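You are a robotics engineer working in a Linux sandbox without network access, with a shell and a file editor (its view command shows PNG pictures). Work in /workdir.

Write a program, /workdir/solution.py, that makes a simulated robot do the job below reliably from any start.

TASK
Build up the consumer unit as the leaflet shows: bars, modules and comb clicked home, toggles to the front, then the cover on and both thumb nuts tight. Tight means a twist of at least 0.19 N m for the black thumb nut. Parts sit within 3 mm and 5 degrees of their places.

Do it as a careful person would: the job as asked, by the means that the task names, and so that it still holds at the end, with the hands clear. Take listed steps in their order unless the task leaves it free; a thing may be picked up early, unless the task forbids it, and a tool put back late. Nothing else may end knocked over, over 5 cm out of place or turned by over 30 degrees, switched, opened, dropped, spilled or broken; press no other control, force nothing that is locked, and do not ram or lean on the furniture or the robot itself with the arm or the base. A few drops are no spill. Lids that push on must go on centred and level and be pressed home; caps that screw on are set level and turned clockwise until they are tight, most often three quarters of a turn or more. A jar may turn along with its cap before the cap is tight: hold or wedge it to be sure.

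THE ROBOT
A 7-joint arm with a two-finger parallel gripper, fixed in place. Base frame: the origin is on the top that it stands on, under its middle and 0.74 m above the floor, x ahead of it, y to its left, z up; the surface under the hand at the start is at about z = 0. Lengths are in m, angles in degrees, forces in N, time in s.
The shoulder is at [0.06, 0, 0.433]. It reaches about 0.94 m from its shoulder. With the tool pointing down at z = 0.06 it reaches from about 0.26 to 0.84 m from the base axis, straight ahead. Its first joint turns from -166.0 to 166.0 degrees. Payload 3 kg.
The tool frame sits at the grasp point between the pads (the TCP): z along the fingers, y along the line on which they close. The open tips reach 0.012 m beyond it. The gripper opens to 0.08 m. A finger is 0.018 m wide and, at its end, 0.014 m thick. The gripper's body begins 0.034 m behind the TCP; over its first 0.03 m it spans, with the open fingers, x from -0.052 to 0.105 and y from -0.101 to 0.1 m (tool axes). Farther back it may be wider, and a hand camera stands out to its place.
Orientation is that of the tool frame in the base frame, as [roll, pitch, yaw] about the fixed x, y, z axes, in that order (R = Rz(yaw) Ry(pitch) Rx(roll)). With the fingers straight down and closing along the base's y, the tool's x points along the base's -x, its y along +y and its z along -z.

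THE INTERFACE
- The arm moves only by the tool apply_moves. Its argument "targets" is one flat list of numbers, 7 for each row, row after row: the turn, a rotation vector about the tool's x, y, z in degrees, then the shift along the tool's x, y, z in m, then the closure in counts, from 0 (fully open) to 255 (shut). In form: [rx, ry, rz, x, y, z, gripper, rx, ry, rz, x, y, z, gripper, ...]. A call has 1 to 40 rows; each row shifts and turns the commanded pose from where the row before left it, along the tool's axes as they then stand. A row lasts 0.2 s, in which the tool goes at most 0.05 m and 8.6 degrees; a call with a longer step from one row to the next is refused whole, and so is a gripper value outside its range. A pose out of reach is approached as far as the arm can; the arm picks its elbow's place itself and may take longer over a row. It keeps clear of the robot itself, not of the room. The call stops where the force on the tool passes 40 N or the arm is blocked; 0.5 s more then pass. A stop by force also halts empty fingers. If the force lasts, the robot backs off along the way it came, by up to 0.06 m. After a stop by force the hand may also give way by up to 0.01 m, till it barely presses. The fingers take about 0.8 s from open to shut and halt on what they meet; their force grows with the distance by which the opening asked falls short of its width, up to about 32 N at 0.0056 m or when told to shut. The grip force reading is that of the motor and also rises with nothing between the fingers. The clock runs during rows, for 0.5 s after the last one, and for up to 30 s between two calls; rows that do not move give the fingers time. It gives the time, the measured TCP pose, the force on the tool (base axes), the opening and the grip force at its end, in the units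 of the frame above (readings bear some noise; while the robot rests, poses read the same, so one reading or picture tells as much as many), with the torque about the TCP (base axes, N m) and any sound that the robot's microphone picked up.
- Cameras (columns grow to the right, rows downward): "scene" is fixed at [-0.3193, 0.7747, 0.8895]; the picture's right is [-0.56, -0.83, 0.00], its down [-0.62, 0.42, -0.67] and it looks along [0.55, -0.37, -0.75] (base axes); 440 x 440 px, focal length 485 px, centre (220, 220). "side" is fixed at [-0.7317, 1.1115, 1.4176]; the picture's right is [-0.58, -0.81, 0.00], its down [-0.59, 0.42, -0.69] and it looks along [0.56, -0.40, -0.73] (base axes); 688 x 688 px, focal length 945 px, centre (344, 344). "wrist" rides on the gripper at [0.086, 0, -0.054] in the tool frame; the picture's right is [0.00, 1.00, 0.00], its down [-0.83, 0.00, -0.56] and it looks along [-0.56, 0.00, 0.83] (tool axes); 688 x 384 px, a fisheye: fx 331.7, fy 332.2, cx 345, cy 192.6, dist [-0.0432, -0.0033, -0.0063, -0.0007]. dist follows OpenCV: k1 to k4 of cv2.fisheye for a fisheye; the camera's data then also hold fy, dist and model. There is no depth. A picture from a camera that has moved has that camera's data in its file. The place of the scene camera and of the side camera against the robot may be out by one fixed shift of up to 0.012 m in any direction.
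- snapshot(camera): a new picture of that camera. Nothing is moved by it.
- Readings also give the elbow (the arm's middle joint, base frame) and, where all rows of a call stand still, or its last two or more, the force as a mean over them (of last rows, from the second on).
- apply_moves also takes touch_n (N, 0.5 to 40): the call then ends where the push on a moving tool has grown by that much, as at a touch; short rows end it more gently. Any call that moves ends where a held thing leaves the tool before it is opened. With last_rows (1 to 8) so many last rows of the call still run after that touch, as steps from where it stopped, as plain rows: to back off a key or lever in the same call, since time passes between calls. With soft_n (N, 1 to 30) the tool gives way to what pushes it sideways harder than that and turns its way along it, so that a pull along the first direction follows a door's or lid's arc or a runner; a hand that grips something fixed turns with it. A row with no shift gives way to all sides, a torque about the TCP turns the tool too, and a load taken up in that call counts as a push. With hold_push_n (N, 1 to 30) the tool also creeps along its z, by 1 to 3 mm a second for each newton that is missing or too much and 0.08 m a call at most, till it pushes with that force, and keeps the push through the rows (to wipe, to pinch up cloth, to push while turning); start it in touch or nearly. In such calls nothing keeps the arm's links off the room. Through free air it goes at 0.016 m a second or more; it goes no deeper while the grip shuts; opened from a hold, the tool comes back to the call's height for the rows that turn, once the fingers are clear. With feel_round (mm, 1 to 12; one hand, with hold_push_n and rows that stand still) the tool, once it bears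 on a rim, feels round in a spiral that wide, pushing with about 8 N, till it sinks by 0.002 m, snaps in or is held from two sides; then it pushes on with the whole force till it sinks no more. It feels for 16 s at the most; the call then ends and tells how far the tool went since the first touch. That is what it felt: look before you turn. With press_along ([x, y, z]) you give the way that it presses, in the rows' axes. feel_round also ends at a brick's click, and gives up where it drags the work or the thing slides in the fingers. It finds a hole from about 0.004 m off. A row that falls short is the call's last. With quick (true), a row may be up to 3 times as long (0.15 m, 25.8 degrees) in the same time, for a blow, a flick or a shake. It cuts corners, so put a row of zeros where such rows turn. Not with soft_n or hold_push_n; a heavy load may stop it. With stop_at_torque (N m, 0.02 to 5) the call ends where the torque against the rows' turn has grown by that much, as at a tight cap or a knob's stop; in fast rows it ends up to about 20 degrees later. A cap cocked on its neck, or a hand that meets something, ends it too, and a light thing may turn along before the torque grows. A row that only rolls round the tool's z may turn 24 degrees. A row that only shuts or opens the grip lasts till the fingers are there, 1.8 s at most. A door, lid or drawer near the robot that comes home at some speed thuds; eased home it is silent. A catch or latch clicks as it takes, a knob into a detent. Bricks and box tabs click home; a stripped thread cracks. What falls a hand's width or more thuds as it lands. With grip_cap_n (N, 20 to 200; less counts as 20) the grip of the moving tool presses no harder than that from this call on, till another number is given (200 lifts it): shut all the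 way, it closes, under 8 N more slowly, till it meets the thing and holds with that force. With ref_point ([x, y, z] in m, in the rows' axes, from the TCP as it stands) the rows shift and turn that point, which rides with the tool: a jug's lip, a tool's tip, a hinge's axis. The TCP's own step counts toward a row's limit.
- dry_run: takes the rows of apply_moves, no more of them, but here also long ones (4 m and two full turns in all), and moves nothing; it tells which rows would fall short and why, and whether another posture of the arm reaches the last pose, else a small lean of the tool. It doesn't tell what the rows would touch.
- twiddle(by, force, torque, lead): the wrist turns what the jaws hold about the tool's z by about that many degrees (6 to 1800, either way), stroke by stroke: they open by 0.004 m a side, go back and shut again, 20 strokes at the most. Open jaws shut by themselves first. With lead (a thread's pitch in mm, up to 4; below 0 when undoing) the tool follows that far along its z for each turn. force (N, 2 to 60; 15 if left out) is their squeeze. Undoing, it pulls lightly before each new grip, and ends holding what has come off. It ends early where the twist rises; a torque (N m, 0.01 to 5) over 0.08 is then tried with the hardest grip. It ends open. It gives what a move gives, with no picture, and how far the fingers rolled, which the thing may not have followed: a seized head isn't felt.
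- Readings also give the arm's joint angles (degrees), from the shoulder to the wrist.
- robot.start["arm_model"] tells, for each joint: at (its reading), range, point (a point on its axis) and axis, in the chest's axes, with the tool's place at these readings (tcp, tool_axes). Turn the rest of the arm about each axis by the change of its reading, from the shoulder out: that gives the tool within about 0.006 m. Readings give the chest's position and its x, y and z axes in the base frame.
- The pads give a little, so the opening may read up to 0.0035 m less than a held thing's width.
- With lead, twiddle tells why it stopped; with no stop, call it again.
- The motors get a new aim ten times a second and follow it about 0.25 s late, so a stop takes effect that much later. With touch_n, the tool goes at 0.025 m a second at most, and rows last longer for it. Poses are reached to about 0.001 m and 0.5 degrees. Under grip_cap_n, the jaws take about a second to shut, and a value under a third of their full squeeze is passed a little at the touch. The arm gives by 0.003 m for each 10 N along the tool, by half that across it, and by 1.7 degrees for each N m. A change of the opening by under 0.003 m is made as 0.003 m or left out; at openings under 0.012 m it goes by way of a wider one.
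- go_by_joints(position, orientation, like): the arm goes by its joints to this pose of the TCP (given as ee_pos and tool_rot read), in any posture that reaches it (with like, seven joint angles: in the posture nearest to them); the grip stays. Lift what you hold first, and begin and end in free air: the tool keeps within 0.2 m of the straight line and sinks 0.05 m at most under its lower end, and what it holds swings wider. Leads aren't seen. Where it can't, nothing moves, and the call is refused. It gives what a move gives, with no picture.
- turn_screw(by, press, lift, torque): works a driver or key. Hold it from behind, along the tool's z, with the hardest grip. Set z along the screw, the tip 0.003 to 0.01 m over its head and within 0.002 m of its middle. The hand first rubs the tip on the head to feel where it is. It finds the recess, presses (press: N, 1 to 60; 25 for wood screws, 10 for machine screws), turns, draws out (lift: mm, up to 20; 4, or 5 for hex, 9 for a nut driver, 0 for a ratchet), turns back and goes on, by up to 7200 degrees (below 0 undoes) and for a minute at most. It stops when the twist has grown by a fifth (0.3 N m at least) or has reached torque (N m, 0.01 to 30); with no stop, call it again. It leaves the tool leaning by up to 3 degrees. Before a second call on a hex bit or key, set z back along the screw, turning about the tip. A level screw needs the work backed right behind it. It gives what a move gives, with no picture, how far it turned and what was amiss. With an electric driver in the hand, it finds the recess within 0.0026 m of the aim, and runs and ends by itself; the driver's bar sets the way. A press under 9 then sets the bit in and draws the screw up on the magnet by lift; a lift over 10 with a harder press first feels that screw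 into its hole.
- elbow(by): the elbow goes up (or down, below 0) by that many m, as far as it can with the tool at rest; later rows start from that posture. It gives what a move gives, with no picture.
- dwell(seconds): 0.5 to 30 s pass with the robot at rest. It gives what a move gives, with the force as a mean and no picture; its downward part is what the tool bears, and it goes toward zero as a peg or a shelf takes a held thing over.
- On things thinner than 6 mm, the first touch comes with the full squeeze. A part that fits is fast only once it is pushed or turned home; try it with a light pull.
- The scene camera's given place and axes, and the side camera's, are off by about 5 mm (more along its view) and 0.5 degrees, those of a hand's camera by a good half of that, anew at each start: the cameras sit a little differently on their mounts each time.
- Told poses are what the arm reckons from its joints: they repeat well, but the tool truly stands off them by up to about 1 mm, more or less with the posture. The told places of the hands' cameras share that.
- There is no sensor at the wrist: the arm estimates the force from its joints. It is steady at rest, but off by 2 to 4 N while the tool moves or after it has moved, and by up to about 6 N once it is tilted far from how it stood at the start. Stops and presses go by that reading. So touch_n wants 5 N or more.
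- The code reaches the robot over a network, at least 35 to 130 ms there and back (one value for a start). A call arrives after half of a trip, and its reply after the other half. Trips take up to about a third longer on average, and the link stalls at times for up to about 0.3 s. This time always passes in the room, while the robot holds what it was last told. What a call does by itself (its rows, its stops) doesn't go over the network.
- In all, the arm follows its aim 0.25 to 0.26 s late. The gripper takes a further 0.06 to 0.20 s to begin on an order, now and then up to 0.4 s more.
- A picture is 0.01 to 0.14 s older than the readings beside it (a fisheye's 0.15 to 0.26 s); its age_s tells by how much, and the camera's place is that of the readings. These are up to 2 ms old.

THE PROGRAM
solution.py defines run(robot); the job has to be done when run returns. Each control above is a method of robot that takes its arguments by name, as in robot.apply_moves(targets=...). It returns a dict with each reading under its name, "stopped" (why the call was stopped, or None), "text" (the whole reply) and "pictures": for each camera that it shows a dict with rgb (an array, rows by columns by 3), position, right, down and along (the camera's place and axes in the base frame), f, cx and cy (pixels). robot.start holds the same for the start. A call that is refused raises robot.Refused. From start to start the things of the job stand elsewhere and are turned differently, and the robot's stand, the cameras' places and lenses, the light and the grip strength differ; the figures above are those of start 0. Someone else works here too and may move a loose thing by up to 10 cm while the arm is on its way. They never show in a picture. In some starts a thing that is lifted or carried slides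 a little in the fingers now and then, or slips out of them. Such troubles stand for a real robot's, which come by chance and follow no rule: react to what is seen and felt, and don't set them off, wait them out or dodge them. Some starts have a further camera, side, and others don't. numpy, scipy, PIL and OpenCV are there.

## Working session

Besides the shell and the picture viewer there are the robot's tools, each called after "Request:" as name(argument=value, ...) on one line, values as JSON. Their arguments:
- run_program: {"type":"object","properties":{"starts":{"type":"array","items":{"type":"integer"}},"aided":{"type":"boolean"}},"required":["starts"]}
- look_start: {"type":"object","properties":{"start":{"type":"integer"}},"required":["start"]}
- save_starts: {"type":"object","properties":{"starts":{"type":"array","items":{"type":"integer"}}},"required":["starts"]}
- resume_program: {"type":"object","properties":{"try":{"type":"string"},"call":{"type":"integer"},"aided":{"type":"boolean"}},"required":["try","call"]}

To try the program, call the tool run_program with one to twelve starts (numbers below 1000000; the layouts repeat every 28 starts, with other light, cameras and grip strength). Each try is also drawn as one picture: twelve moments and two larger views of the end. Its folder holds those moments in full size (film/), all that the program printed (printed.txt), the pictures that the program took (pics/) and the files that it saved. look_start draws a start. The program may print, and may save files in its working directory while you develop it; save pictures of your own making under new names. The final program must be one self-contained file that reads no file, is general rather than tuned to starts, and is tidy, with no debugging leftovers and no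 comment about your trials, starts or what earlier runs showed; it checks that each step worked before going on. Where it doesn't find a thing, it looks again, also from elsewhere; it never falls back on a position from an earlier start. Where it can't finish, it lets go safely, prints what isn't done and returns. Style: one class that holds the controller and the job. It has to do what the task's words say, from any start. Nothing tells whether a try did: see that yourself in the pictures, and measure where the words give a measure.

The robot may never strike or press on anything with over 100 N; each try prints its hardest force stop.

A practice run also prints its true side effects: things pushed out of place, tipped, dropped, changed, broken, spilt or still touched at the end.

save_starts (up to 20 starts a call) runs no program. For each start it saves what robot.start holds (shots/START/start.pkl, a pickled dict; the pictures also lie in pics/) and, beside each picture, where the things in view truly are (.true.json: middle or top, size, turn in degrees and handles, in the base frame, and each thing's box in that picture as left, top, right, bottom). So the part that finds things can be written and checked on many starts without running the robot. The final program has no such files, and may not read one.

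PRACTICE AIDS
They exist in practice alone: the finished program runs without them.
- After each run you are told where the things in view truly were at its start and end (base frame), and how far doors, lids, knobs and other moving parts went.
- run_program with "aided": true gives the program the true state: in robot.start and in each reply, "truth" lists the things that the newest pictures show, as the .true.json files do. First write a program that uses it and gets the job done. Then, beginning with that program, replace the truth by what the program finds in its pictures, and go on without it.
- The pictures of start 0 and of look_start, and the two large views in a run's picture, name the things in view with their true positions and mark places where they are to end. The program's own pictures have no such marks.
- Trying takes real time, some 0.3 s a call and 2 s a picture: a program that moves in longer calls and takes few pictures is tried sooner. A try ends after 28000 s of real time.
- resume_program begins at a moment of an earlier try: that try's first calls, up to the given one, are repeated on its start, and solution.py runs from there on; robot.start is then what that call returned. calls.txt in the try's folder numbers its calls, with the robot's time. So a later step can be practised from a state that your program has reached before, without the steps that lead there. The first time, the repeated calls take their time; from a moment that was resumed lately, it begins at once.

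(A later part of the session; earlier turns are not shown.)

View /tmp/covers.png

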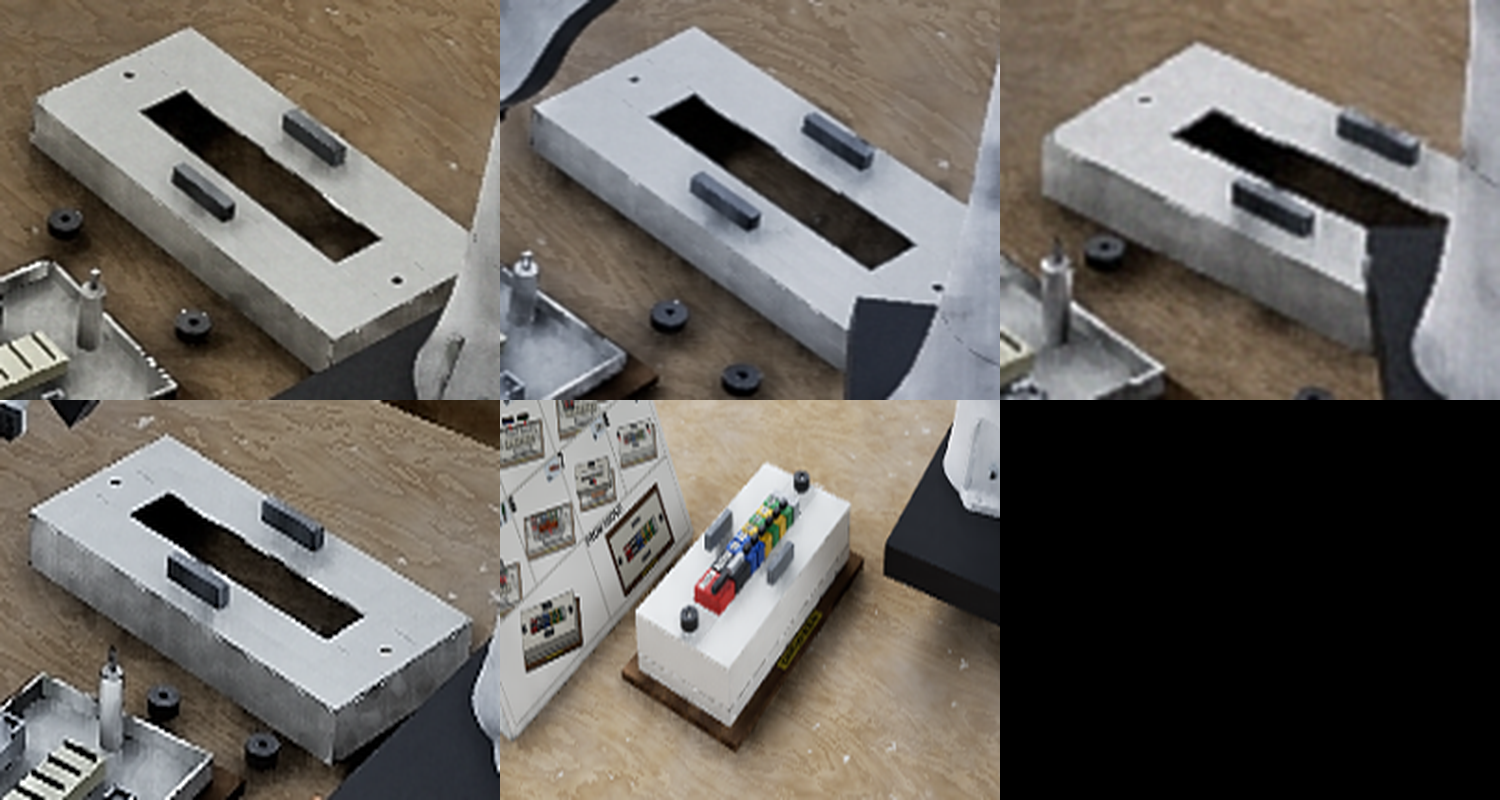

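Request:
run_program(starts=[12190,12389,12586,12783,12980])

```text
start 12190: the program ran to its end; ended at 1180 s after 508 calls; force stops 0; side effects: none; picture: runs/046_start12190/film.png
truly, at the start (base frame, m): consumer unit middle [0.458, 0.091, 0.045], turned -135.0 degrees; white front cover middle [0.262, -0.244, 0.031], turned -31.0 degrees; main isolator middle [0.673, 0.225, 0.037], turned -116.0 degrees; trip module middle [0.721, 0.294, 0.037], turned -137.0 degrees; blue breaker middle [0.537, 0.345, 0.037], turned -119.0 degrees; blue breaker middle [0.662, 0.436, 0.037], turned -139.0 degrees; yellow breaker middle [0.588, 0.376, 0.037], turned -131.0 degrees; green breaker middle [0.516, 0.458, 0.037], turned -105.0 degrees; yellow breaker middle [0.615, 0.538, 0.037], turned -160.0 degrees; green breaker middle [0.774, 0.312, 0.037], turned -133.0 degrees; blank module middle [0.749, 0.434, 0.033], turned -111.0 degrees; blue neutral bar middle [0.39, 0.346, 0.013], turned -125.0 degrees; green earth bar middle [0.401, 0.28, 0.013], turned -131.0 degrees; orange busbar comb middle [0.216, 0.133, 0.02], turned -139.0 degrees; black thumb nut middle [0.181, 0.03, 0.008], turned -132.0 degrees; black thumb nut middle [0.264, -0.025, 0.008], turned -137.0 degrees
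truly, at the end (base frame, m): consumer unit middle [0.457, 0.092, 0.045], turned -136.0 degrees; white front cover middle [0.457, 0.091, 0.062], turned 45.0 degrees; main isolator middle [0.521, 0.155, 0.062], turned -136.0 degrees; trip module middle [0.493, 0.127, 0.062], turned -136.0 degrees; blue breaker middle [0.471, 0.105, 0.062], turned -136.0 degrees; blue breaker middle [0.457, 0.091, 0.062], turned -136.0 degrees; yellow breaker middle [0.442, 0.078, 0.062], turned -136.0 degrees; green breaker middle [0.429, 0.063, 0.062], turned -136.0 degrees; yellow breaker middle [0.414, 0.049, 0.062], turned -136.0 degrees; green breaker middle [0.4, 0.035, 0.062], turned -136.0 degrees; blank module middle [0.386, 0.021, 0.058], turned -136.0 degrees; blue neutral bar middle [0.541, 0.091, 0.043], turned -135.0 degrees; green earth bar middle [0.456, 0.007, 0.043], turned -135.0 degrees; orange busbar comb middle [0.41, 0.111, 0.05], turned -136.0 degrees; black thumb nut middle [0.564, 0.197, 0.083], turned -112.0 degrees; black thumb nut middle [0.35, -0.013, 0.083], turned 170.0 degrees
The consumer unit is built up.

start 12389: the program ran to its end; ended at 1238 s after 523 calls; force stops 1, the hardest at 41 N; side effects: none; picture: runs/046_start12389/film.png
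truly, at the start (base frame, m): consumer unit middle [0.339, 0.304, 0.045], turned -87.0 degrees; white front cover middle [0.359, -0.083, 0.031], turned 13.0 degrees; main isolator middle [0.376, 0.531, 0.037], turned -92.0 degrees; trip module middle [0.4, 0.599, 0.037], turned -92.0 degrees; blue breaker middle [0.215, 0.535, 0.037], turned -93.0 degrees; blue breaker middle [0.237, 0.671, 0.037], turned -94.0 degrees; yellow breaker middle [0.109, 0.529, 0.037], turned -114.0 degrees; green breaker middle [0.211, 0.607, 0.037], turned -94.0 degrees; yellow breaker middle [0.202, 0.734, 0.037], turned -119.0 degrees; green breaker middle [0.384, 0.666, 0.037], turned -97.0 degrees; blank module middle [0.366, 0.715, 0.033], turned -78.0 degrees; blue neutral bar middle [0.178, 0.424, 0.013], turned -52.0 degrees; green earth bar middle [0.145, 0.289, 0.013], turned -98.0 degrees; orange busbar comb middle [0.195, 0.162, 0.02], turned -91.0 degrees; black thumb nut middle [0.284, 0.078, 0.008], turned -97.0 degrees; black thumb nut middle [0.351, 0.08, 0.008], turned -54.0 degrees
truly, at the end (base frame, m): consumer unit middle [0.339, 0.304, 0.045], turned -87.0 degrees; white front cover middle [0.34, 0.303, 0.062], turned 93.0 degrees; main isolator middle [0.335, 0.394, 0.062], turned -87.0 degrees; trip module middle [0.337, 0.354, 0.062], turned -87.0 degrees; blue breaker middle [0.339, 0.324, 0.062], turned -87.0 degrees; blue breaker middle [0.339, 0.304, 0.062], turned -87.0 degrees; yellow breaker middle [0.341, 0.284, 0.062], turned -87.0 degrees; green breaker middle [0.342, 0.264, 0.062], turned -87.0 degrees; yellow breaker middle [0.343, 0.244, 0.062], turned -87.0 degrees; green breaker middle [0.344, 0.224, 0.062], turned -87.0 degrees; blank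 module middle [0.345, 0.204, 0.058], turned -87.0 degrees; blue neutral bar middle [0.396, 0.366, 0.043], turned -87.0 degrees; green earth bar middle [0.402, 0.247, 0.043], turned 93.0 degrees; orange busbar comb middle [0.294, 0.281, 0.05], turned -87.0 degrees; black thumb nut middle [0.346, 0.154, 0.083], turned -128.0 degrees; black thumb nut middle [0.332, 0.453, 0.083], turned -71.0 degrees
Setback: the green breaker is no longer in the hand.
The consumer unit is built up.

start 12586: the program ran to its end; ended at 1106 s after 462 calls; force stops 0; side effects: none; picture: runs/046_start12586/film.png
truly, at the start (base frame, m): consumer unit middle [0.453, -0.041, 0.045], turned -135.0 degrees; white front cover middle [0.258, -0.364, 0.031], turned -39.0 degrees; main isolator middle [0.667, 0.1, 0.037], turned -127.0 degrees; trip module middle [0.68, 0.179, 0.037], turned -131.0 degrees; blue breaker middle [0.569, 0.161, 0.037], turned -139.0 degrees; blue breaker middle [0.531, 0.343, 0.037], turned -122.0 degrees; yellow breaker middle [0.488, 0.261, 0.037], turned -121.0 degrees; green breaker middle [0.629, 0.298, 0.037], turned -157.0 degrees; yellow breaker middle [0.676, 0.349, 0.037], turned -149.0 degrees; green breaker middle [0.757, 0.207, 0.037], turned -137.0 degrees; blank module middle [0.751, 0.281, 0.033], turned -129.0 degrees; blue neutral bar middle [0.375, 0.209, 0.013], turned -126.0 degrees; green earth bar middle [0.437, 0.169, 0.013], turned -154.0 degrees; orange busbar comb middle [0.249, -0.008, 0.02], turned -148.0 degrees; black thumb nut middle [0.232, -0.129, 0.008], turned -132.0 degrees; black thumb nut middle [0.337, -0.25, 0.008], turned -99.0 degrees
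truly, at the end (base frame, m): consumer unit middle [0.452, -0.041, 0.045], turned -135.0 degrees; white front cover middle [0.452, -0.042, 0.062], turned 45.0 degrees; main isolator middle [0.516, 0.023, 0.062], turned -135.0 degrees; trip module middle [0.488, -0.005, 0.062], turned -135.0 degrees; blue breaker middle [0.467, -0.027, 0.062], turned -135.0 degrees; blue breaker middle [0.453, -0.041, 0.062], turned -135.0 degrees; yellow breaker middle [0.438, -0.055, 0.062], turned -135.0 degrees; green breaker middle [0.424, -0.07, 0.062], turned -135.0 degrees; yellow breaker middle [0.41, -0.084, 0.062], turned -135.0 degrees; green breaker middle [0.396, -0.098, 0.062], turned -135.0 degrees; blank module middle [0.382, -0.112, 0.058], turned -135.0 degrees; blue neutral bar middle [0.537, -0.041, 0.043], turned -135.0 degrees; green earth bar middle [0.452, -0.126, 0.043], turned -135.0 degrees; orange busbar comb middle [0.405, -0.022, 0.05], turned -135.0 degrees; black thumb nut middle [0.346, -0.147, 0.083], turned -160.0 degrees; black thumb nut middle [0.558, 0.065, 0.083], turned -99.0 degrees
The consumer unit is built up.

start 12783: the program ran to its end; ended at 1306 s after 507 calls; force stops 0; side effects: none; picture: runs/046_start12783/film.png
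truly, at the start (base frame, m): consumer unit middle [0.44, -0.046, 0.045], turned -136.0 degrees; white front cover middle [0.225, -0.343, 0.031], turned -43.0 degrees; main isolator middle [0.622, 0.115, 0.037], turned -112.0 degrees; trip module middle [0.751, 0.104, 0.037], turned -153.0 degrees; blue breaker middle [0.529, 0.222, 0.037], turned -132.0 degrees; blue breaker middle [0.632, 0.32, 0.037], turned -139.0 degrees; yellow breaker middle [0.546, 0.276, 0.037], turned -135.0 degrees; green breaker middle [0.66, 0.196, 0.037], turned -135.0 degrees; yellow breaker middle [0.789, 0.308, 0.037], turned -151.0 degrees; green breaker middle [0.727, 0.217, 0.037], turned -124.0 degrees; blank module middle [0.768, 0.24, 0.033], turned -131.0 degrees; blue neutral bar middle [0.285, 0.153, 0.013], turned -164.0 degrees; green earth bar middle [0.386, 0.12, 0.013], turned -155.0 degrees; orange busbar comb middle [0.205, -0.008, 0.02], turned -153.0 degrees; black thumb nut middle [0.196, -0.13, 0.008], turned -114.0 degrees; black thumb nut middle [0.324, -0.247, 0.008], turned -130.0 degrees
truly, at the end (base frame, m): consumer unit middle [0.439, -0.045, 0.045], turned -136.0 degrees; white front cover middle [0.439, -0.047, 0.062], turned 43.0 degrees; main isolator middle [0.504, 0.017, 0.062], turned -136.0 degrees; trip module middle [0.476, -0.011, 0.062], turned -136.0 degrees; blue breaker middle [0.454, -0.032, 0.062], turned -136.0 degrees; blue breaker middle [0.439, -0.046, 0.062], turned -136.0 degrees; yellow breaker middle [0.425, -0.06, 0.062], turned -136.0 degrees; green breaker middle [0.41, -0.073, 0.062], turned -136.0 degrees; yellow breaker middle [0.396, -0.087, 0.062], turned -136.0 degrees; green breaker middle [0.382, -0.101,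 0.062], turned -136.0 degrees; blank module middle [0.367, -0.115, 0.058], turned -136.0 degrees; blue neutral bar middle [0.524, -0.048, 0.043], turned -136.0 degrees; green earth bar middle [0.437, -0.13, 0.043], turned -136.0 degrees; orange busbar comb middle [0.392, -0.026, 0.05], turned -136.0 degrees; black thumb nut middle [0.33, -0.149, 0.083], turned -105.0 degrees; black thumb nut middle [0.548, 0.058, 0.083], turned 70.0 degrees
The consumer unit is built up.

start 12980: the program ran to its end; ended at 1681 s after 635 calls; force stops 4, the hardest at 49 N; side effects: none; picture: runs/046_start12980/film.png
truly, at the start (base frame, m): consumer unit middle [0.339, 0.29, 0.045], turned -85.0 degrees; white front cover middle [0.342, -0.059, 0.031], turned 4.0 degrees; main isolator middle [0.413, 0.539, 0.037], turned -74.0 degrees; trip module middle [0.39, 0.617, 0.037], turned -92.0 degrees; blue breaker middle [0.291, 0.529, 0.037], turned -101.0 degrees; blue breaker middle [0.118, 0.603, 0.037], turned -107.0 degrees; yellow breaker middle [0.272, 0.578, 0.037], turned -99.0 degrees; green breaker middle [0.229, 0.666, 0.037], turned -83.0 degrees; yellow breaker middle [0.174, 0.727, 0.037], turned -84.0 degrees; green breaker middle [0.372, 0.667, 0.037], turned -98.0 degrees; blank module middle [0.389, 0.751, 0.033], turned -112.0 degrees; blue neutral bar middle [0.15, 0.34, 0.013], turned -87.0 degrees; green earth bar middle [0.184, 0.325, 0.013], turned -92.0 degrees; orange busbar comb middle [0.178, 0.184, 0.02], turned -97.0 degrees; black thumb nut middle [0.254, 0.067, 0.008], turned -103.0 degrees; black thumb nut middle [0.384, 0.065, 0.008], turned -86.0 degrees
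truly, at the end (base frame, m): consumer unit middle [0.333, 0.288, 0.045], turned -84.0 degrees; white front cover middle [0.333, 0.289, 0.062], turned 96.0 degrees; main isolator middle [0.324, 0.378, 0.062], turned -84.0 degrees; trip module middle [0.328, 0.339, 0.062], turned -84.0 degrees; blue breaker middle [0.331, 0.308, 0.062], turned -84.0 degrees; blue breaker middle [0.333, 0.288, 0.062], turned -84.0 degrees; yellow breaker middle [0.335, 0.268, 0.062], turned -84.0 degrees; green breaker middle [0.337, 0.249, 0.062], turned -84.0 degrees; yellow breaker middle [0.339, 0.229, 0.062], turned -84.0 degrees; green breaker middle [0.341, 0.209, 0.062], turned -84.0 degrees; blank module middle [0.343, 0.189, 0.058], turned -84.0 degrees; blue neutral bar middle [0.386, 0.354, 0.043], turned 96.0 degrees; green earth bar middle [0.398, 0.235, 0.043], turned -84.0 degrees; orange busbar comb middle [0.288, 0.264, 0.05], turned -84.0 degrees; black thumb nut middle [0.348, 0.139, 0.083], turned -155.0 degrees; black thumb nut middle [0.318, 0.438, 0.083], turned 165.0 degrees
The consumer unit is built up.
```

Request:
run_program(starts=[13178,13375,13572,13770])

```text
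start 13178: the program ran to its end; ended at 1549 s after 614 calls; force stops 0; side effects: none; picture: runs/047_start13178/film.png
truly, at the start (base frame, m): consumer unit middle [0.358, 0.276, 0.045], turned -90.0 degrees; white front cover middle [0.319, -0.108, 0.031], turned 1.0 degrees; main isolator middle [0.376, 0.529, 0.037], turned -99.0 degrees; trip module middle [0.362, 0.605, 0.037], turned -84.0 degrees; blue breaker middle [0.264, 0.51, 0.037], turned -104.0 degrees; blue breaker middle [0.138, 0.622, 0.037], turned -101.0 degrees; yellow breaker middle [0.135, 0.554, 0.037], turned -74.0 degrees; green breaker middle [0.243, 0.612, 0.037], turned -68.0 degrees; yellow breaker middle [0.196, 0.698, 0.037], turned -122.0 degrees; green breaker middle [0.303, 0.668, 0.037], turned -100.0 degrees; blank module middle [0.445, 0.726, 0.033], turned -112.0 degrees; blue neutral bar middle [0.125, 0.33, 0.013], turned -126.0 degrees; green earth bar middle [0.232, 0.417, 0.013], turned -88.0 degrees; orange busbar comb middle [0.213, 0.212, 0.02], turned -91.0 degrees; black thumb nut middle [0.191, 0.062, 0.008], turned -101.0 degrees; black thumb nut middle [0.386, 0.033, 0.008], turned -73.0 degrees
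truly, at the end (base frame, m): consumer unit middle [0.356, 0.276, 0.045], turned -90.0 degrees; white front cover middle [0.356, 0.277, 0.062], turned 90.0 degrees; main isolator middle [0.356, 0.367, 0.062], turned -90.0 degrees; trip module middle [0.356, 0.327, 0.062], turned -90.0 degrees; blue breaker middle [0.357, 0.296, 0.062], turned -90.0 degrees; blue breaker middle [0.357, 0.276, 0.062], turned -90.0 degrees; yellow breaker middle [0.357, 0.256, 0.062], turned -90.0 degrees; green breaker middle [0.357, 0.236, 0.062], turned -90.0 degrees; yellow breaker middle [0.357, 0.216, 0.062], turned -90.0 degrees; green breaker middle [0.357, 0.196, 0.062], turned -90.0 degrees; blank module middle [0.357, 0.177, 0.058], turned -90.0 degrees; blue neutral bar middle [0.416, 0.336, 0.043], turned -90.0 degrees; green earth bar middle [0.416, 0.216, 0.043], turned -90.0 degrees; orange busbar comb middle [0.31, 0.256, 0.05], turned -90.0 degrees; black thumb nut middle [0.356, 0.426, 0.083], turned 178.0 degrees; black thumb nut middle [0.356, 0.126, 0.083], turned -76.0 degrees
Setback: the blue breaker is no longer in the hand.
Setback: the green breaker is no longer in the hand.
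Setback: the comb has slid too far in the fingers.
The consumer unit is built up.

start 13375: the program ran to its end; ended at 1631 s after 635 calls; force stops 0; side effects: none; picture: runs/047_start13375/film.png
truly, at the start (base frame, m): consumer unit middle [0.325, 0.295, 0.045], turned -88.0 degrees; white front cover middle [0.339, -0.102, 0.031], turned 9.0 degrees; main isolator middle [0.353, 0.543, 0.037], turned -83.0 degrees; trip module middle [0.348, 0.619, 0.037], turned -79.0 degrees; blue breaker middle [0.108, 0.441, 0.037], turned -102.0 degrees; blue breaker middle [0.194, 0.684, 0.037], turned -92.0 degrees; yellow breaker middle [0.219, 0.559, 0.037], turned -108.0 degrees; green breaker middle [0.165, 0.622, 0.037], turned -74.0 degrees; yellow breaker middle [0.232, 0.733, 0.037], turned -71.0 degrees; green breaker middle [0.481, 0.667, 0.037], turned -112.0 degrees; blank module middle [0.394, 0.739, 0.033], turned -71.0 degrees; blue neutral bar middle [0.137, 0.357, 0.013], turned -83.0 degrees; green earth bar middle [0.182, 0.381, 0.013], turned -95.0 degrees; orange busbar comb middle [0.174, 0.209, 0.02], turned -88.0 degrees; black thumb nut middle [0.158, 0.075, 0.008], turned -120.0 degrees; black thumb nut middle [0.459, 0.073, 0.008], turned -81.0 degrees
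truly, at the end (base frame, m): consumer unit middle [0.324, 0.295, 0.045], turned -88.0 degrees; white front cover middle [0.324, 0.294, 0.062], turned 92.0 degrees; main isolator middle [0.32, 0.385, 0.062], turned -88.0 degrees; trip module middle [0.322, 0.345, 0.062], turned -88.0 degrees; blue breaker middle [0.323, 0.315, 0.062], turned -88.0 degrees; blue breaker middle [0.324, 0.295, 0.062], turned -88.0 degrees; yellow breaker middle [0.325, 0.275, 0.062], turned -88.0 degrees; green breaker middle [0.326, 0.255, 0.062], turned -88.0 degrees; yellow breaker middle [0.327, 0.235, 0.062], turned -88.0 degrees; green breaker middle [0.328, 0.215, 0.062], turned -88.0 degrees; blank module middle [0.328, 0.195, 0.058], turned -88.0 degrees; blue neutral bar middle [0.381, 0.357, 0.043], turned -88.0 degrees; green earth bar middle [0.386, 0.237, 0.043], turned -88.0 degrees; orange busbar comb middle [0.278, 0.273, 0.05], turned -88.0 degrees; black thumb nut middle [0.158, 0.075, 0.008], turned -120.0 degrees; black thumb nut middle [0.318, 0.445, 0.083], turned -111.0 degrees
Setback: the hand cannot get at the thumb nut.
Setback: the hand cannot get at the thumb nut.
Setback: the hand cannot get at the thumb nut.
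Setback: the hand cannot get at the thumb nut.
Setback: the hand cannot get at the thumb nut.
Setback: the hand cannot get at the thumb nut.
Setback: the hand cannot get at the thumb nut.
Setback: the hand cannot get at the thumb nut.
Setback: the hand cannot get at the thumb nut.
Setback: the hand cannot get at the thumb nut.
Setback: the hand cannot get at the thumb nut.
Setback: the hand cannot get at the thumb nut.
Setback: the hand cannot get at the thumb nut.
Stopped: the thumb nut could not be fitted. Not fitted: thumb nut.

start 13572: the program ran to its end; ended at 1911 s after 708 calls; force stops 2, the hardest at 40 N; side effects: none; picture: runs/047_start13572/film.png
truly, at the start (base frame, m): consumer unit middle [0.352, 0.282, 0.045], turned -92.0 degrees; white front cover middle [0.415, -0.079, 0.031], turned 8.0 degrees; main isolator middle [0.347, 0.525, 0.037], turned -89.0 degrees; trip module middle [0.406, 0.6, 0.037], turned -79.0 degrees; blue breaker middle [0.198, 0.527, 0.037], turned -79.0 degrees; blue breaker middle [0.219, 0.672, 0.037], turned -88.0 degrees; yellow breaker middle [0.282, 0.58, 0.037], turned -89.0 degrees; green breaker middle [0.121, 0.613, 0.037], turned -53.0 degrees; yellow breaker middle [0.243, 0.757, 0.037], turned -80.0 degrees; green breaker middle [0.305, 0.624, 0.037], turned -76.0 degrees; blank module middle [0.446, 0.732, 0.033], turned -118.0 degrees; blue neutral bar middle [0.134, 0.413, 0.013], turned -115.0 degrees; green earth bar middle [0.135, 0.283, 0.013], turned -91.0 degrees; orange busbar comb middle [0.175, 0.216, 0.02], turned -91.0 degrees; black thumb nut middle [0.287, 0.06, 0.008], turned -86.0 degrees; black thumb nut middle [0.389, 0.063, 0.008], turned -93.0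 degrees
truly, at the end (base frame, m): consumer unit middle [0.351, 0.281, 0.045], turned -92.0 degrees; white front cover middle [0.352, 0.281, 0.062], turned 88.0 degrees; main isolator middle [0.354, 0.371, 0.062], turned -92.0 degrees; trip module middle [0.353, 0.331, 0.062], turned -92.0 degrees; blue breaker middle [0.352, 0.301, 0.062], turned -92.0 degrees; blue breaker middle [0.352, 0.281, 0.062], turned -92.0 degrees; yellow breaker middle [0.351, 0.261, 0.062], turned -92.0 degrees; green breaker middle [0.351, 0.241, 0.062], turned -92.0 degrees; yellow breaker middle [0.35, 0.221, 0.062], turned -92.0 degrees; green breaker middle [0.349, 0.201, 0.062], turned -92.0 degrees; blank module middle [0.349, 0.181, 0.058], turned -92.0 degrees; blue neutral bar middle [0.413, 0.339, 0.043], turned -92.0 degrees; green earth bar middle [0.409, 0.219, 0.043], turned 88.0 degrees; orange busbar comb middle [0.304, 0.262, 0.05], turned -92.0 degrees; black thumb nut middle [0.347, 0.131, 0.083], turned -112.0 degrees; black thumb nut middle [0.355, 0.431, 0.083], turned 96.0 degrees
The consumer unit is built up.

start 13770: the program ran to its end; ended at 1159 s after 466 calls; force stops 0; side effects: none; picture: runs/047_start13770/film.png
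truly, at the start (base frame, m): consumer unit middle [0.456, -0.05, 0.045], turned -140.0 degrees; white front cover middle [0.171, -0.263, 0.031], turned -41.0 degrees; main isolator middle [0.66, 0.103, 0.037], turned -152.0 degrees; trip module middle [0.695, 0.186, 0.037], turned -138.0 degrees; blue breaker middle [0.501, 0.246, 0.037], turned -145.0 degrees; blue breaker middle [0.595, 0.366, 0.037], turned -129.0 degrees; yellow breaker middle [0.59, 0.234, 0.037], turned -138.0 degrees; green breaker middle [0.593, 0.306, 0.037], turned -131.0 degrees; yellow breaker middle [0.723, 0.358, 0.037], turned -142.0 degrees; green breaker middle [0.716, 0.238, 0.037], turned -135.0 degrees; blank module middle [0.782, 0.08, 0.033], turned -135.0 degrees; blue neutral bar middle [0.434, 0.189, 0.013], turned -142.0 degrees; green earth bar middle [0.346, 0.111, 0.013], turned -136.0 degrees; orange busbar comb middle [0.231, -0.021, 0.02], turned -130.0 degrees; black thumb nut middle [0.23, -0.144, 0.008], turned -140.0 degrees; black thumb nut middle [0.324, -0.237, 0.008], turned -125.0 degrees
truly, at the end (base frame, m): consumer unit middle [0.455, -0.051, 0.045], turned -140.0 degrees; white front cover middle [0.455, -0.051, 0.062], turned 40.0 degrees; main isolator middle [0.524, 0.008, 0.062], turned -139.0 degrees; trip module middle [0.493, -0.018, 0.062], turned -140.0 degrees; blue breaker middle [0.471, -0.038, 0.062], turned -140.0 degrees; blue breaker middle [0.455, -0.051, 0.062], turned -140.0 degrees; yellow breaker middle [0.44, -0.064, 0.062], turned -140.0 degrees; green breaker middle [0.425, -0.077, 0.062], turned -140.0 degrees; yellow breaker middle [0.41, -0.09, 0.062], turned -140.0 degrees; green breaker middle [0.394, -0.103,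 0.062], turned -140.0 degrees; blank module middle [0.379, -0.116, 0.058], turned -140.0 degrees; blue neutral bar middle [0.54, -0.058, 0.043], turned -139.0 degrees; green earth bar middle [0.448, -0.135, 0.043], turned -140.0 degrees; orange busbar comb middle [0.41, -0.028, 0.05], turned -140.0 degrees; black thumb nut middle [0.341, -0.148, 0.083], turned 131.0 degrees; black thumb nut middle [0.569, 0.046, 0.083], turned 177.0 degrees
The consumer unit is built up.
```

Request:
run_program(starts=[13968,14165,14362,14559])

```text
start 13968: the program ran to its end; ended at 1257 s after 501 calls; force stops 0; side effects: none; picture: runs/048_start13968/film.png
truly, at the start (base frame, m): consumer unit middle [0.464, -0.056, 0.045], turned -133.0 degrees; white front cover middle [0.195, -0.278, 0.031], turned -49.0 degrees; main isolator middle [0.671, 0.092, 0.037], turned -152.0 degrees; trip module middle [0.727, 0.148, 0.037], turned -143.0 degrees; blue breaker middle [0.537, 0.209, 0.037], turned -143.0 degrees; blue breaker middle [0.545, 0.361, 0.037], turned -121.0 degrees; yellow breaker middle [0.478, 0.289, 0.037], turned -138.0 degrees; green breaker middle [0.586, 0.257, 0.037], turned -161.0 degrees; yellow breaker middle [0.663, 0.327, 0.037], turned -112.0 degrees; green breaker middle [0.822, 0.16, 0.037], turned -132.0 degrees; blank module middle [0.764, 0.251, 0.033], turned -105.0 degrees; blue neutral bar middle [0.455, 0.154, 0.013], turned -151.0 degrees; green earth bar middle [0.364, 0.089, 0.013], turned -119.0 degrees; orange busbar comb middle [0.266, 0.118, 0.02], turned -109.0 degrees; black thumb nut middle [0.243, -0.07, 0.008], turned -129.0 degrees; black thumb nut middle [0.308, -0.214, 0.008], turned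 -125.0 degrees
truly, at the end (base frame, m): consumer unit middle [0.465, -0.056, 0.045], turned -133.0 degrees; white front cover middle [0.465, -0.058, 0.062], turned 47.0 degrees; main isolator middle [0.526, 0.01, 0.062], turned -133.0 degrees; trip module middle [0.499, -0.019, 0.062], turned -133.0 degrees; blue breaker middle [0.479, -0.042, 0.062], turned -133.0 degrees; blue breaker middle [0.465, -0.057, 0.062], turned -133.0 degrees; yellow breaker middle [0.451, -0.071, 0.062], turned -133.0 degrees; green breaker middle [0.438, -0.086, 0.062], turned -133.0 degrees; yellow breaker middle [0.424, -0.101, 0.062], turned -133.0 degrees; green breaker middle [0.411, -0.115, 0.062], turned -133.0 degrees; blank module middle [0.397, -0.13, 0.058], turned -133.0 degrees; blue neutral bar middle [0.549, -0.053, 0.043], turned -133.0 degrees; green earth bar middle [0.468, -0.141, 0.043], turned -133.0 degrees; orange busbar comb middle [0.417, -0.039, 0.05], turned -133.0 degrees; black thumb nut middle [0.362, -0.166, 0.083], turned 138.0 degrees; black thumb nut middle [0.567, 0.054, 0.083], turned 98.0 degrees
Setback: the blank module is no longer in the hand.
The consumer unit is built up.

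start 14165: the program ran to its end; ended at 1321 s after 524 calls; force stops 0; side effects: none; picture: runs/048_start14165/film.png
truly, at the start (base frame, m): consumer unit middle [0.466, -0.053, 0.045], turned -140.0 degrees; white front cover middle [0.226, -0.355, 0.031], turned -54.0 degrees; main isolator middle [0.637, 0.128, 0.037], turned -143.0 degrees; trip module middle [0.739, 0.143, 0.037], turned -140.0 degrees; blue breaker middle [0.559, 0.197, 0.037], turned -134.0 degrees; blue breaker middle [0.648, 0.285, 0.037], turned -132.0 degrees; yellow breaker middle [0.589, 0.23, 0.037], turned -140.0 degrees; green breaker middle [0.449, 0.277, 0.037], turned -107.0 degrees; yellow breaker middle [0.703, 0.343, 0.037], turned -159.0 degrees; green breaker middle [0.729, 0.226, 0.037], turned -138.0 degrees; blank module middle [0.827, 0.231, 0.033], turned -159.0 degrees; blue neutral bar middle [0.348, 0.197, 0.013], turned -152.0 degrees; green earth bar middle [0.372, 0.12, 0.013], turned -105.0 degrees; orange busbar comb middle [0.234, 0.019, 0.02], turned -110.0 degrees; black thumb nut middle [0.231, -0.156, 0.008], turned -110.0 degrees; black thumb nut middle [0.275, -0.184, 0.008], turned -162.0 degrees
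truly, at the end (base frame, m): consumer unit middle [0.466, -0.053, 0.045], turned -140.0 degrees; white front cover middle [0.466, -0.054, 0.062], turned 40.0 degrees; main isolator middle [0.535, 0.005, 0.062], turned -140.0 degrees; trip module middle [0.504, -0.021, 0.062], turned -140.0 degrees; blue breaker middle [0.481, -0.041, 0.062], turned -140.0 degrees; blue breaker middle [0.466, -0.054, 0.062], turned -140.0 degrees; yellow breaker middle [0.451, -0.067, 0.062], turned -140.0 degrees; green breaker middle [0.435, -0.08, 0.062], turned -140.0 degrees; yellow breaker middle [0.42, -0.092, 0.062], turned -140.0 degrees; green breaker middle [0.404, -0.105, 0.062], turned -140.0 degrees; blank module middle [0.389, -0.118, 0.058], turned -140.0 degrees; blue neutral bar middle [0.55, -0.061, 0.043], turned -140.0 degrees; green earth bar middle [0.458, -0.138, 0.043], turned -140.0 degrees; orange busbar comb middle [0.42, -0.031, 0.05], turned -140.0 degrees; black thumb nut middle [0.581, 0.043, 0.083], turned 128.0 degrees; black thumb nut middle [0.35, -0.15, 0.083], turned -166.0 degrees
Setback: the blue breaker is no longer in the hand.
Setback: the yellow breaker is no longer in the hand.
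The consumer unit is built up.

start 14362: the program ran to its end; ended at 1615 s after 640 calls; force stops 0; side effects: none; picture: runs/048_start14362/film.png
truly, at the start (base frame, m): consumer unit middle [0.335, 0.299, 0.045], turned -89.0 degrees; white front cover middle [0.344, -0.106, 0.031], turned 3.0 degrees; main isolator middle [0.397, 0.542, 0.037], turned -76.0 degrees; trip module middle [0.393, 0.618, 0.037], turned -100.0 degrees; blue breaker middle [0.158, 0.52, 0.037], turned -101.0 degrees; blue breaker middle [0.119, 0.648, 0.037], turned -109.0 degrees; yellow breaker middle [0.167, 0.576, 0.037], turned -80.0 degrees; green breaker middle [0.255, 0.63, 0.037], turned -72.0 degrees; yellow breaker middle [0.19, 0.75, 0.037], turned -89.0 degrees; green breaker middle [0.366, 0.676, 0.037], turned -93.0 degrees; blank module middle [0.486, 0.675, 0.033], turned -82.0 degrees; blue neutral bar middle [0.092, 0.346, 0.013], turned -120.0 degrees; green earth bar middle [0.168, 0.319, 0.013], turned -55.0 degrees; orange busbar comb middle [0.176, 0.165, 0.02], turned -94.0 degrees; black thumb nut middle [0.309, 0.066, 0.008], turned -110.0 degrees; black thumb nut middle [0.407, 0.043, 0.008], turned -102.0 degrees
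truly, at the end (base frame, m): consumer unit middle [0.333, 0.298, 0.045], turned -89.0 degrees; white front cover middle [0.334, 0.297, 0.062], turned 91.0 degrees; main isolator middle [0.331, 0.388, 0.062], turned -88.0 degrees; trip module middle [0.332, 0.348, 0.062], turned -89.0 degrees; blue breaker middle [0.333, 0.318, 0.062], turned -89.0 degrees; blue breaker middle [0.334, 0.298, 0.062], turned -89.0 degrees; yellow breaker middle [0.334, 0.278, 0.062], turned -89.0 degrees; green breaker middle [0.335, 0.258, 0.062], turned -89.0 degrees; yellow breaker middle [0.335, 0.238, 0.062], turned -89.0 degrees; green breaker middle [0.336, 0.218, 0.062], turned -89.0 degrees; blank module middle [0.336, 0.198, 0.058], turned -89.0 degrees; blue neutral bar middle [0.392, 0.359, 0.043], turned -89.0 degrees; green earth bar middle [0.394, 0.239, 0.043], turned -89.0 degrees; orange busbar comb middle [0.287, 0.277, 0.05], turned -89.0 degrees; black thumb nut middle [0.336, 0.148, 0.083], turned -128.0 degrees; black thumb nut middle [0.33, 0.448, 0.083], turned -88.0 degrees
Setback: the neutral bar is no longer in the hand.
Setback: the neutral bar does not sit in its place.
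The consumer unit is built up.

start 14559: the program ran to its end; ended at 1748 s after 646 calls; force stops 0; side effects: none; picture: runs/048_start14559/film.png
truly, at the start (base frame, m): consumer unit middle [0.363, 0.31, 0.045], turned -90.0 degrees; white front cover middle [0.38, -0.081, 0.031], turned 2.0 degrees; main isolator middle [0.351, 0.542, 0.037], turned -88.0 degrees; trip module middle [0.464, 0.605, 0.037], turned -65.0 degrees; blue breaker middle [0.245, 0.52, 0.037], turned -90.0 degrees; blue breaker middle [0.135, 0.577, 0.037], turned -86.0 degrees; yellow breaker middle [0.249, 0.582, 0.037], turned -84.0 degrees; green breaker middle [0.129, 0.52, 0.037], turned -78.0 degrees; yellow breaker middle [0.211, 0.704, 0.037], turned -65.0 degrees; green breaker middle [0.319, 0.64, 0.037], turned -86.0 degrees; blank module middle [0.33, 0.764, 0.033], turned -100.0 degrees; blue neutral bar middle [0.092, 0.344, 0.013], turned -92.0 degrees; green earth bar middle [0.214, 0.41, 0.013], turned -69.0 degrees; orange busbar comb middle [0.187, 0.16, 0.02], turned -84.0 degrees; black thumb nut middle [0.257, 0.092, 0.008], turned -83.0 degrees; black thumb nut middle [0.446, 0.042, 0.008], turned -111.0 degrees
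truly, at the end (base frame, m): consumer unit middle [0.362, 0.309, 0.045], turned -89.0 degrees; white front cover middle [0.362, 0.31, 0.062], turned 91.0 degrees; main isolator middle [0.361, 0.4, 0.062], turned -89.0 degrees; trip module middle [0.361, 0.36, 0.062], turned -89.0 degrees; blue breaker middle [0.362, 0.329, 0.062], turned -89.0 degrees; blue breaker middle [0.362, 0.309, 0.062], turned -89.0 degrees; yellow breaker middle [0.362, 0.289, 0.062], turned -89.0 degrees; green breaker middle [0.363, 0.269, 0.062], turned -89.0 degrees; yellow breaker middle [0.363, 0.249, 0.062], turned -89.0 degrees; green breaker middle [0.363, 0.229, 0.062], turned -89.0 degrees; blank module middle [0.363, 0.209, 0.058], turned -89.0 degrees; blue neutral bar middle [0.421, 0.37, 0.043], turned -89.0 degrees; green earth bar middle [0.422, 0.25, 0.043], turned -89.0 degrees; orange busbar comb middle [0.315, 0.289, 0.05], turned -89.0 degrees; black thumb nut middle [0.363, 0.159, 0.083], turned -138.0 degrees; black thumb nut middle [0.36, 0.459, 0.083], turned -70.0 degrees
Setback: the main isolator is no longer in the hand.
Setback: the trip module is no longer in the hand.
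Setback: the blue breaker is no longer in the hand.
Setback: the blue breaker is no longer in the hand.
Setback: the green breaker is no longer in the hand.
Setback: the cover is no longer in the hand.
The consumer unit is built up.
```

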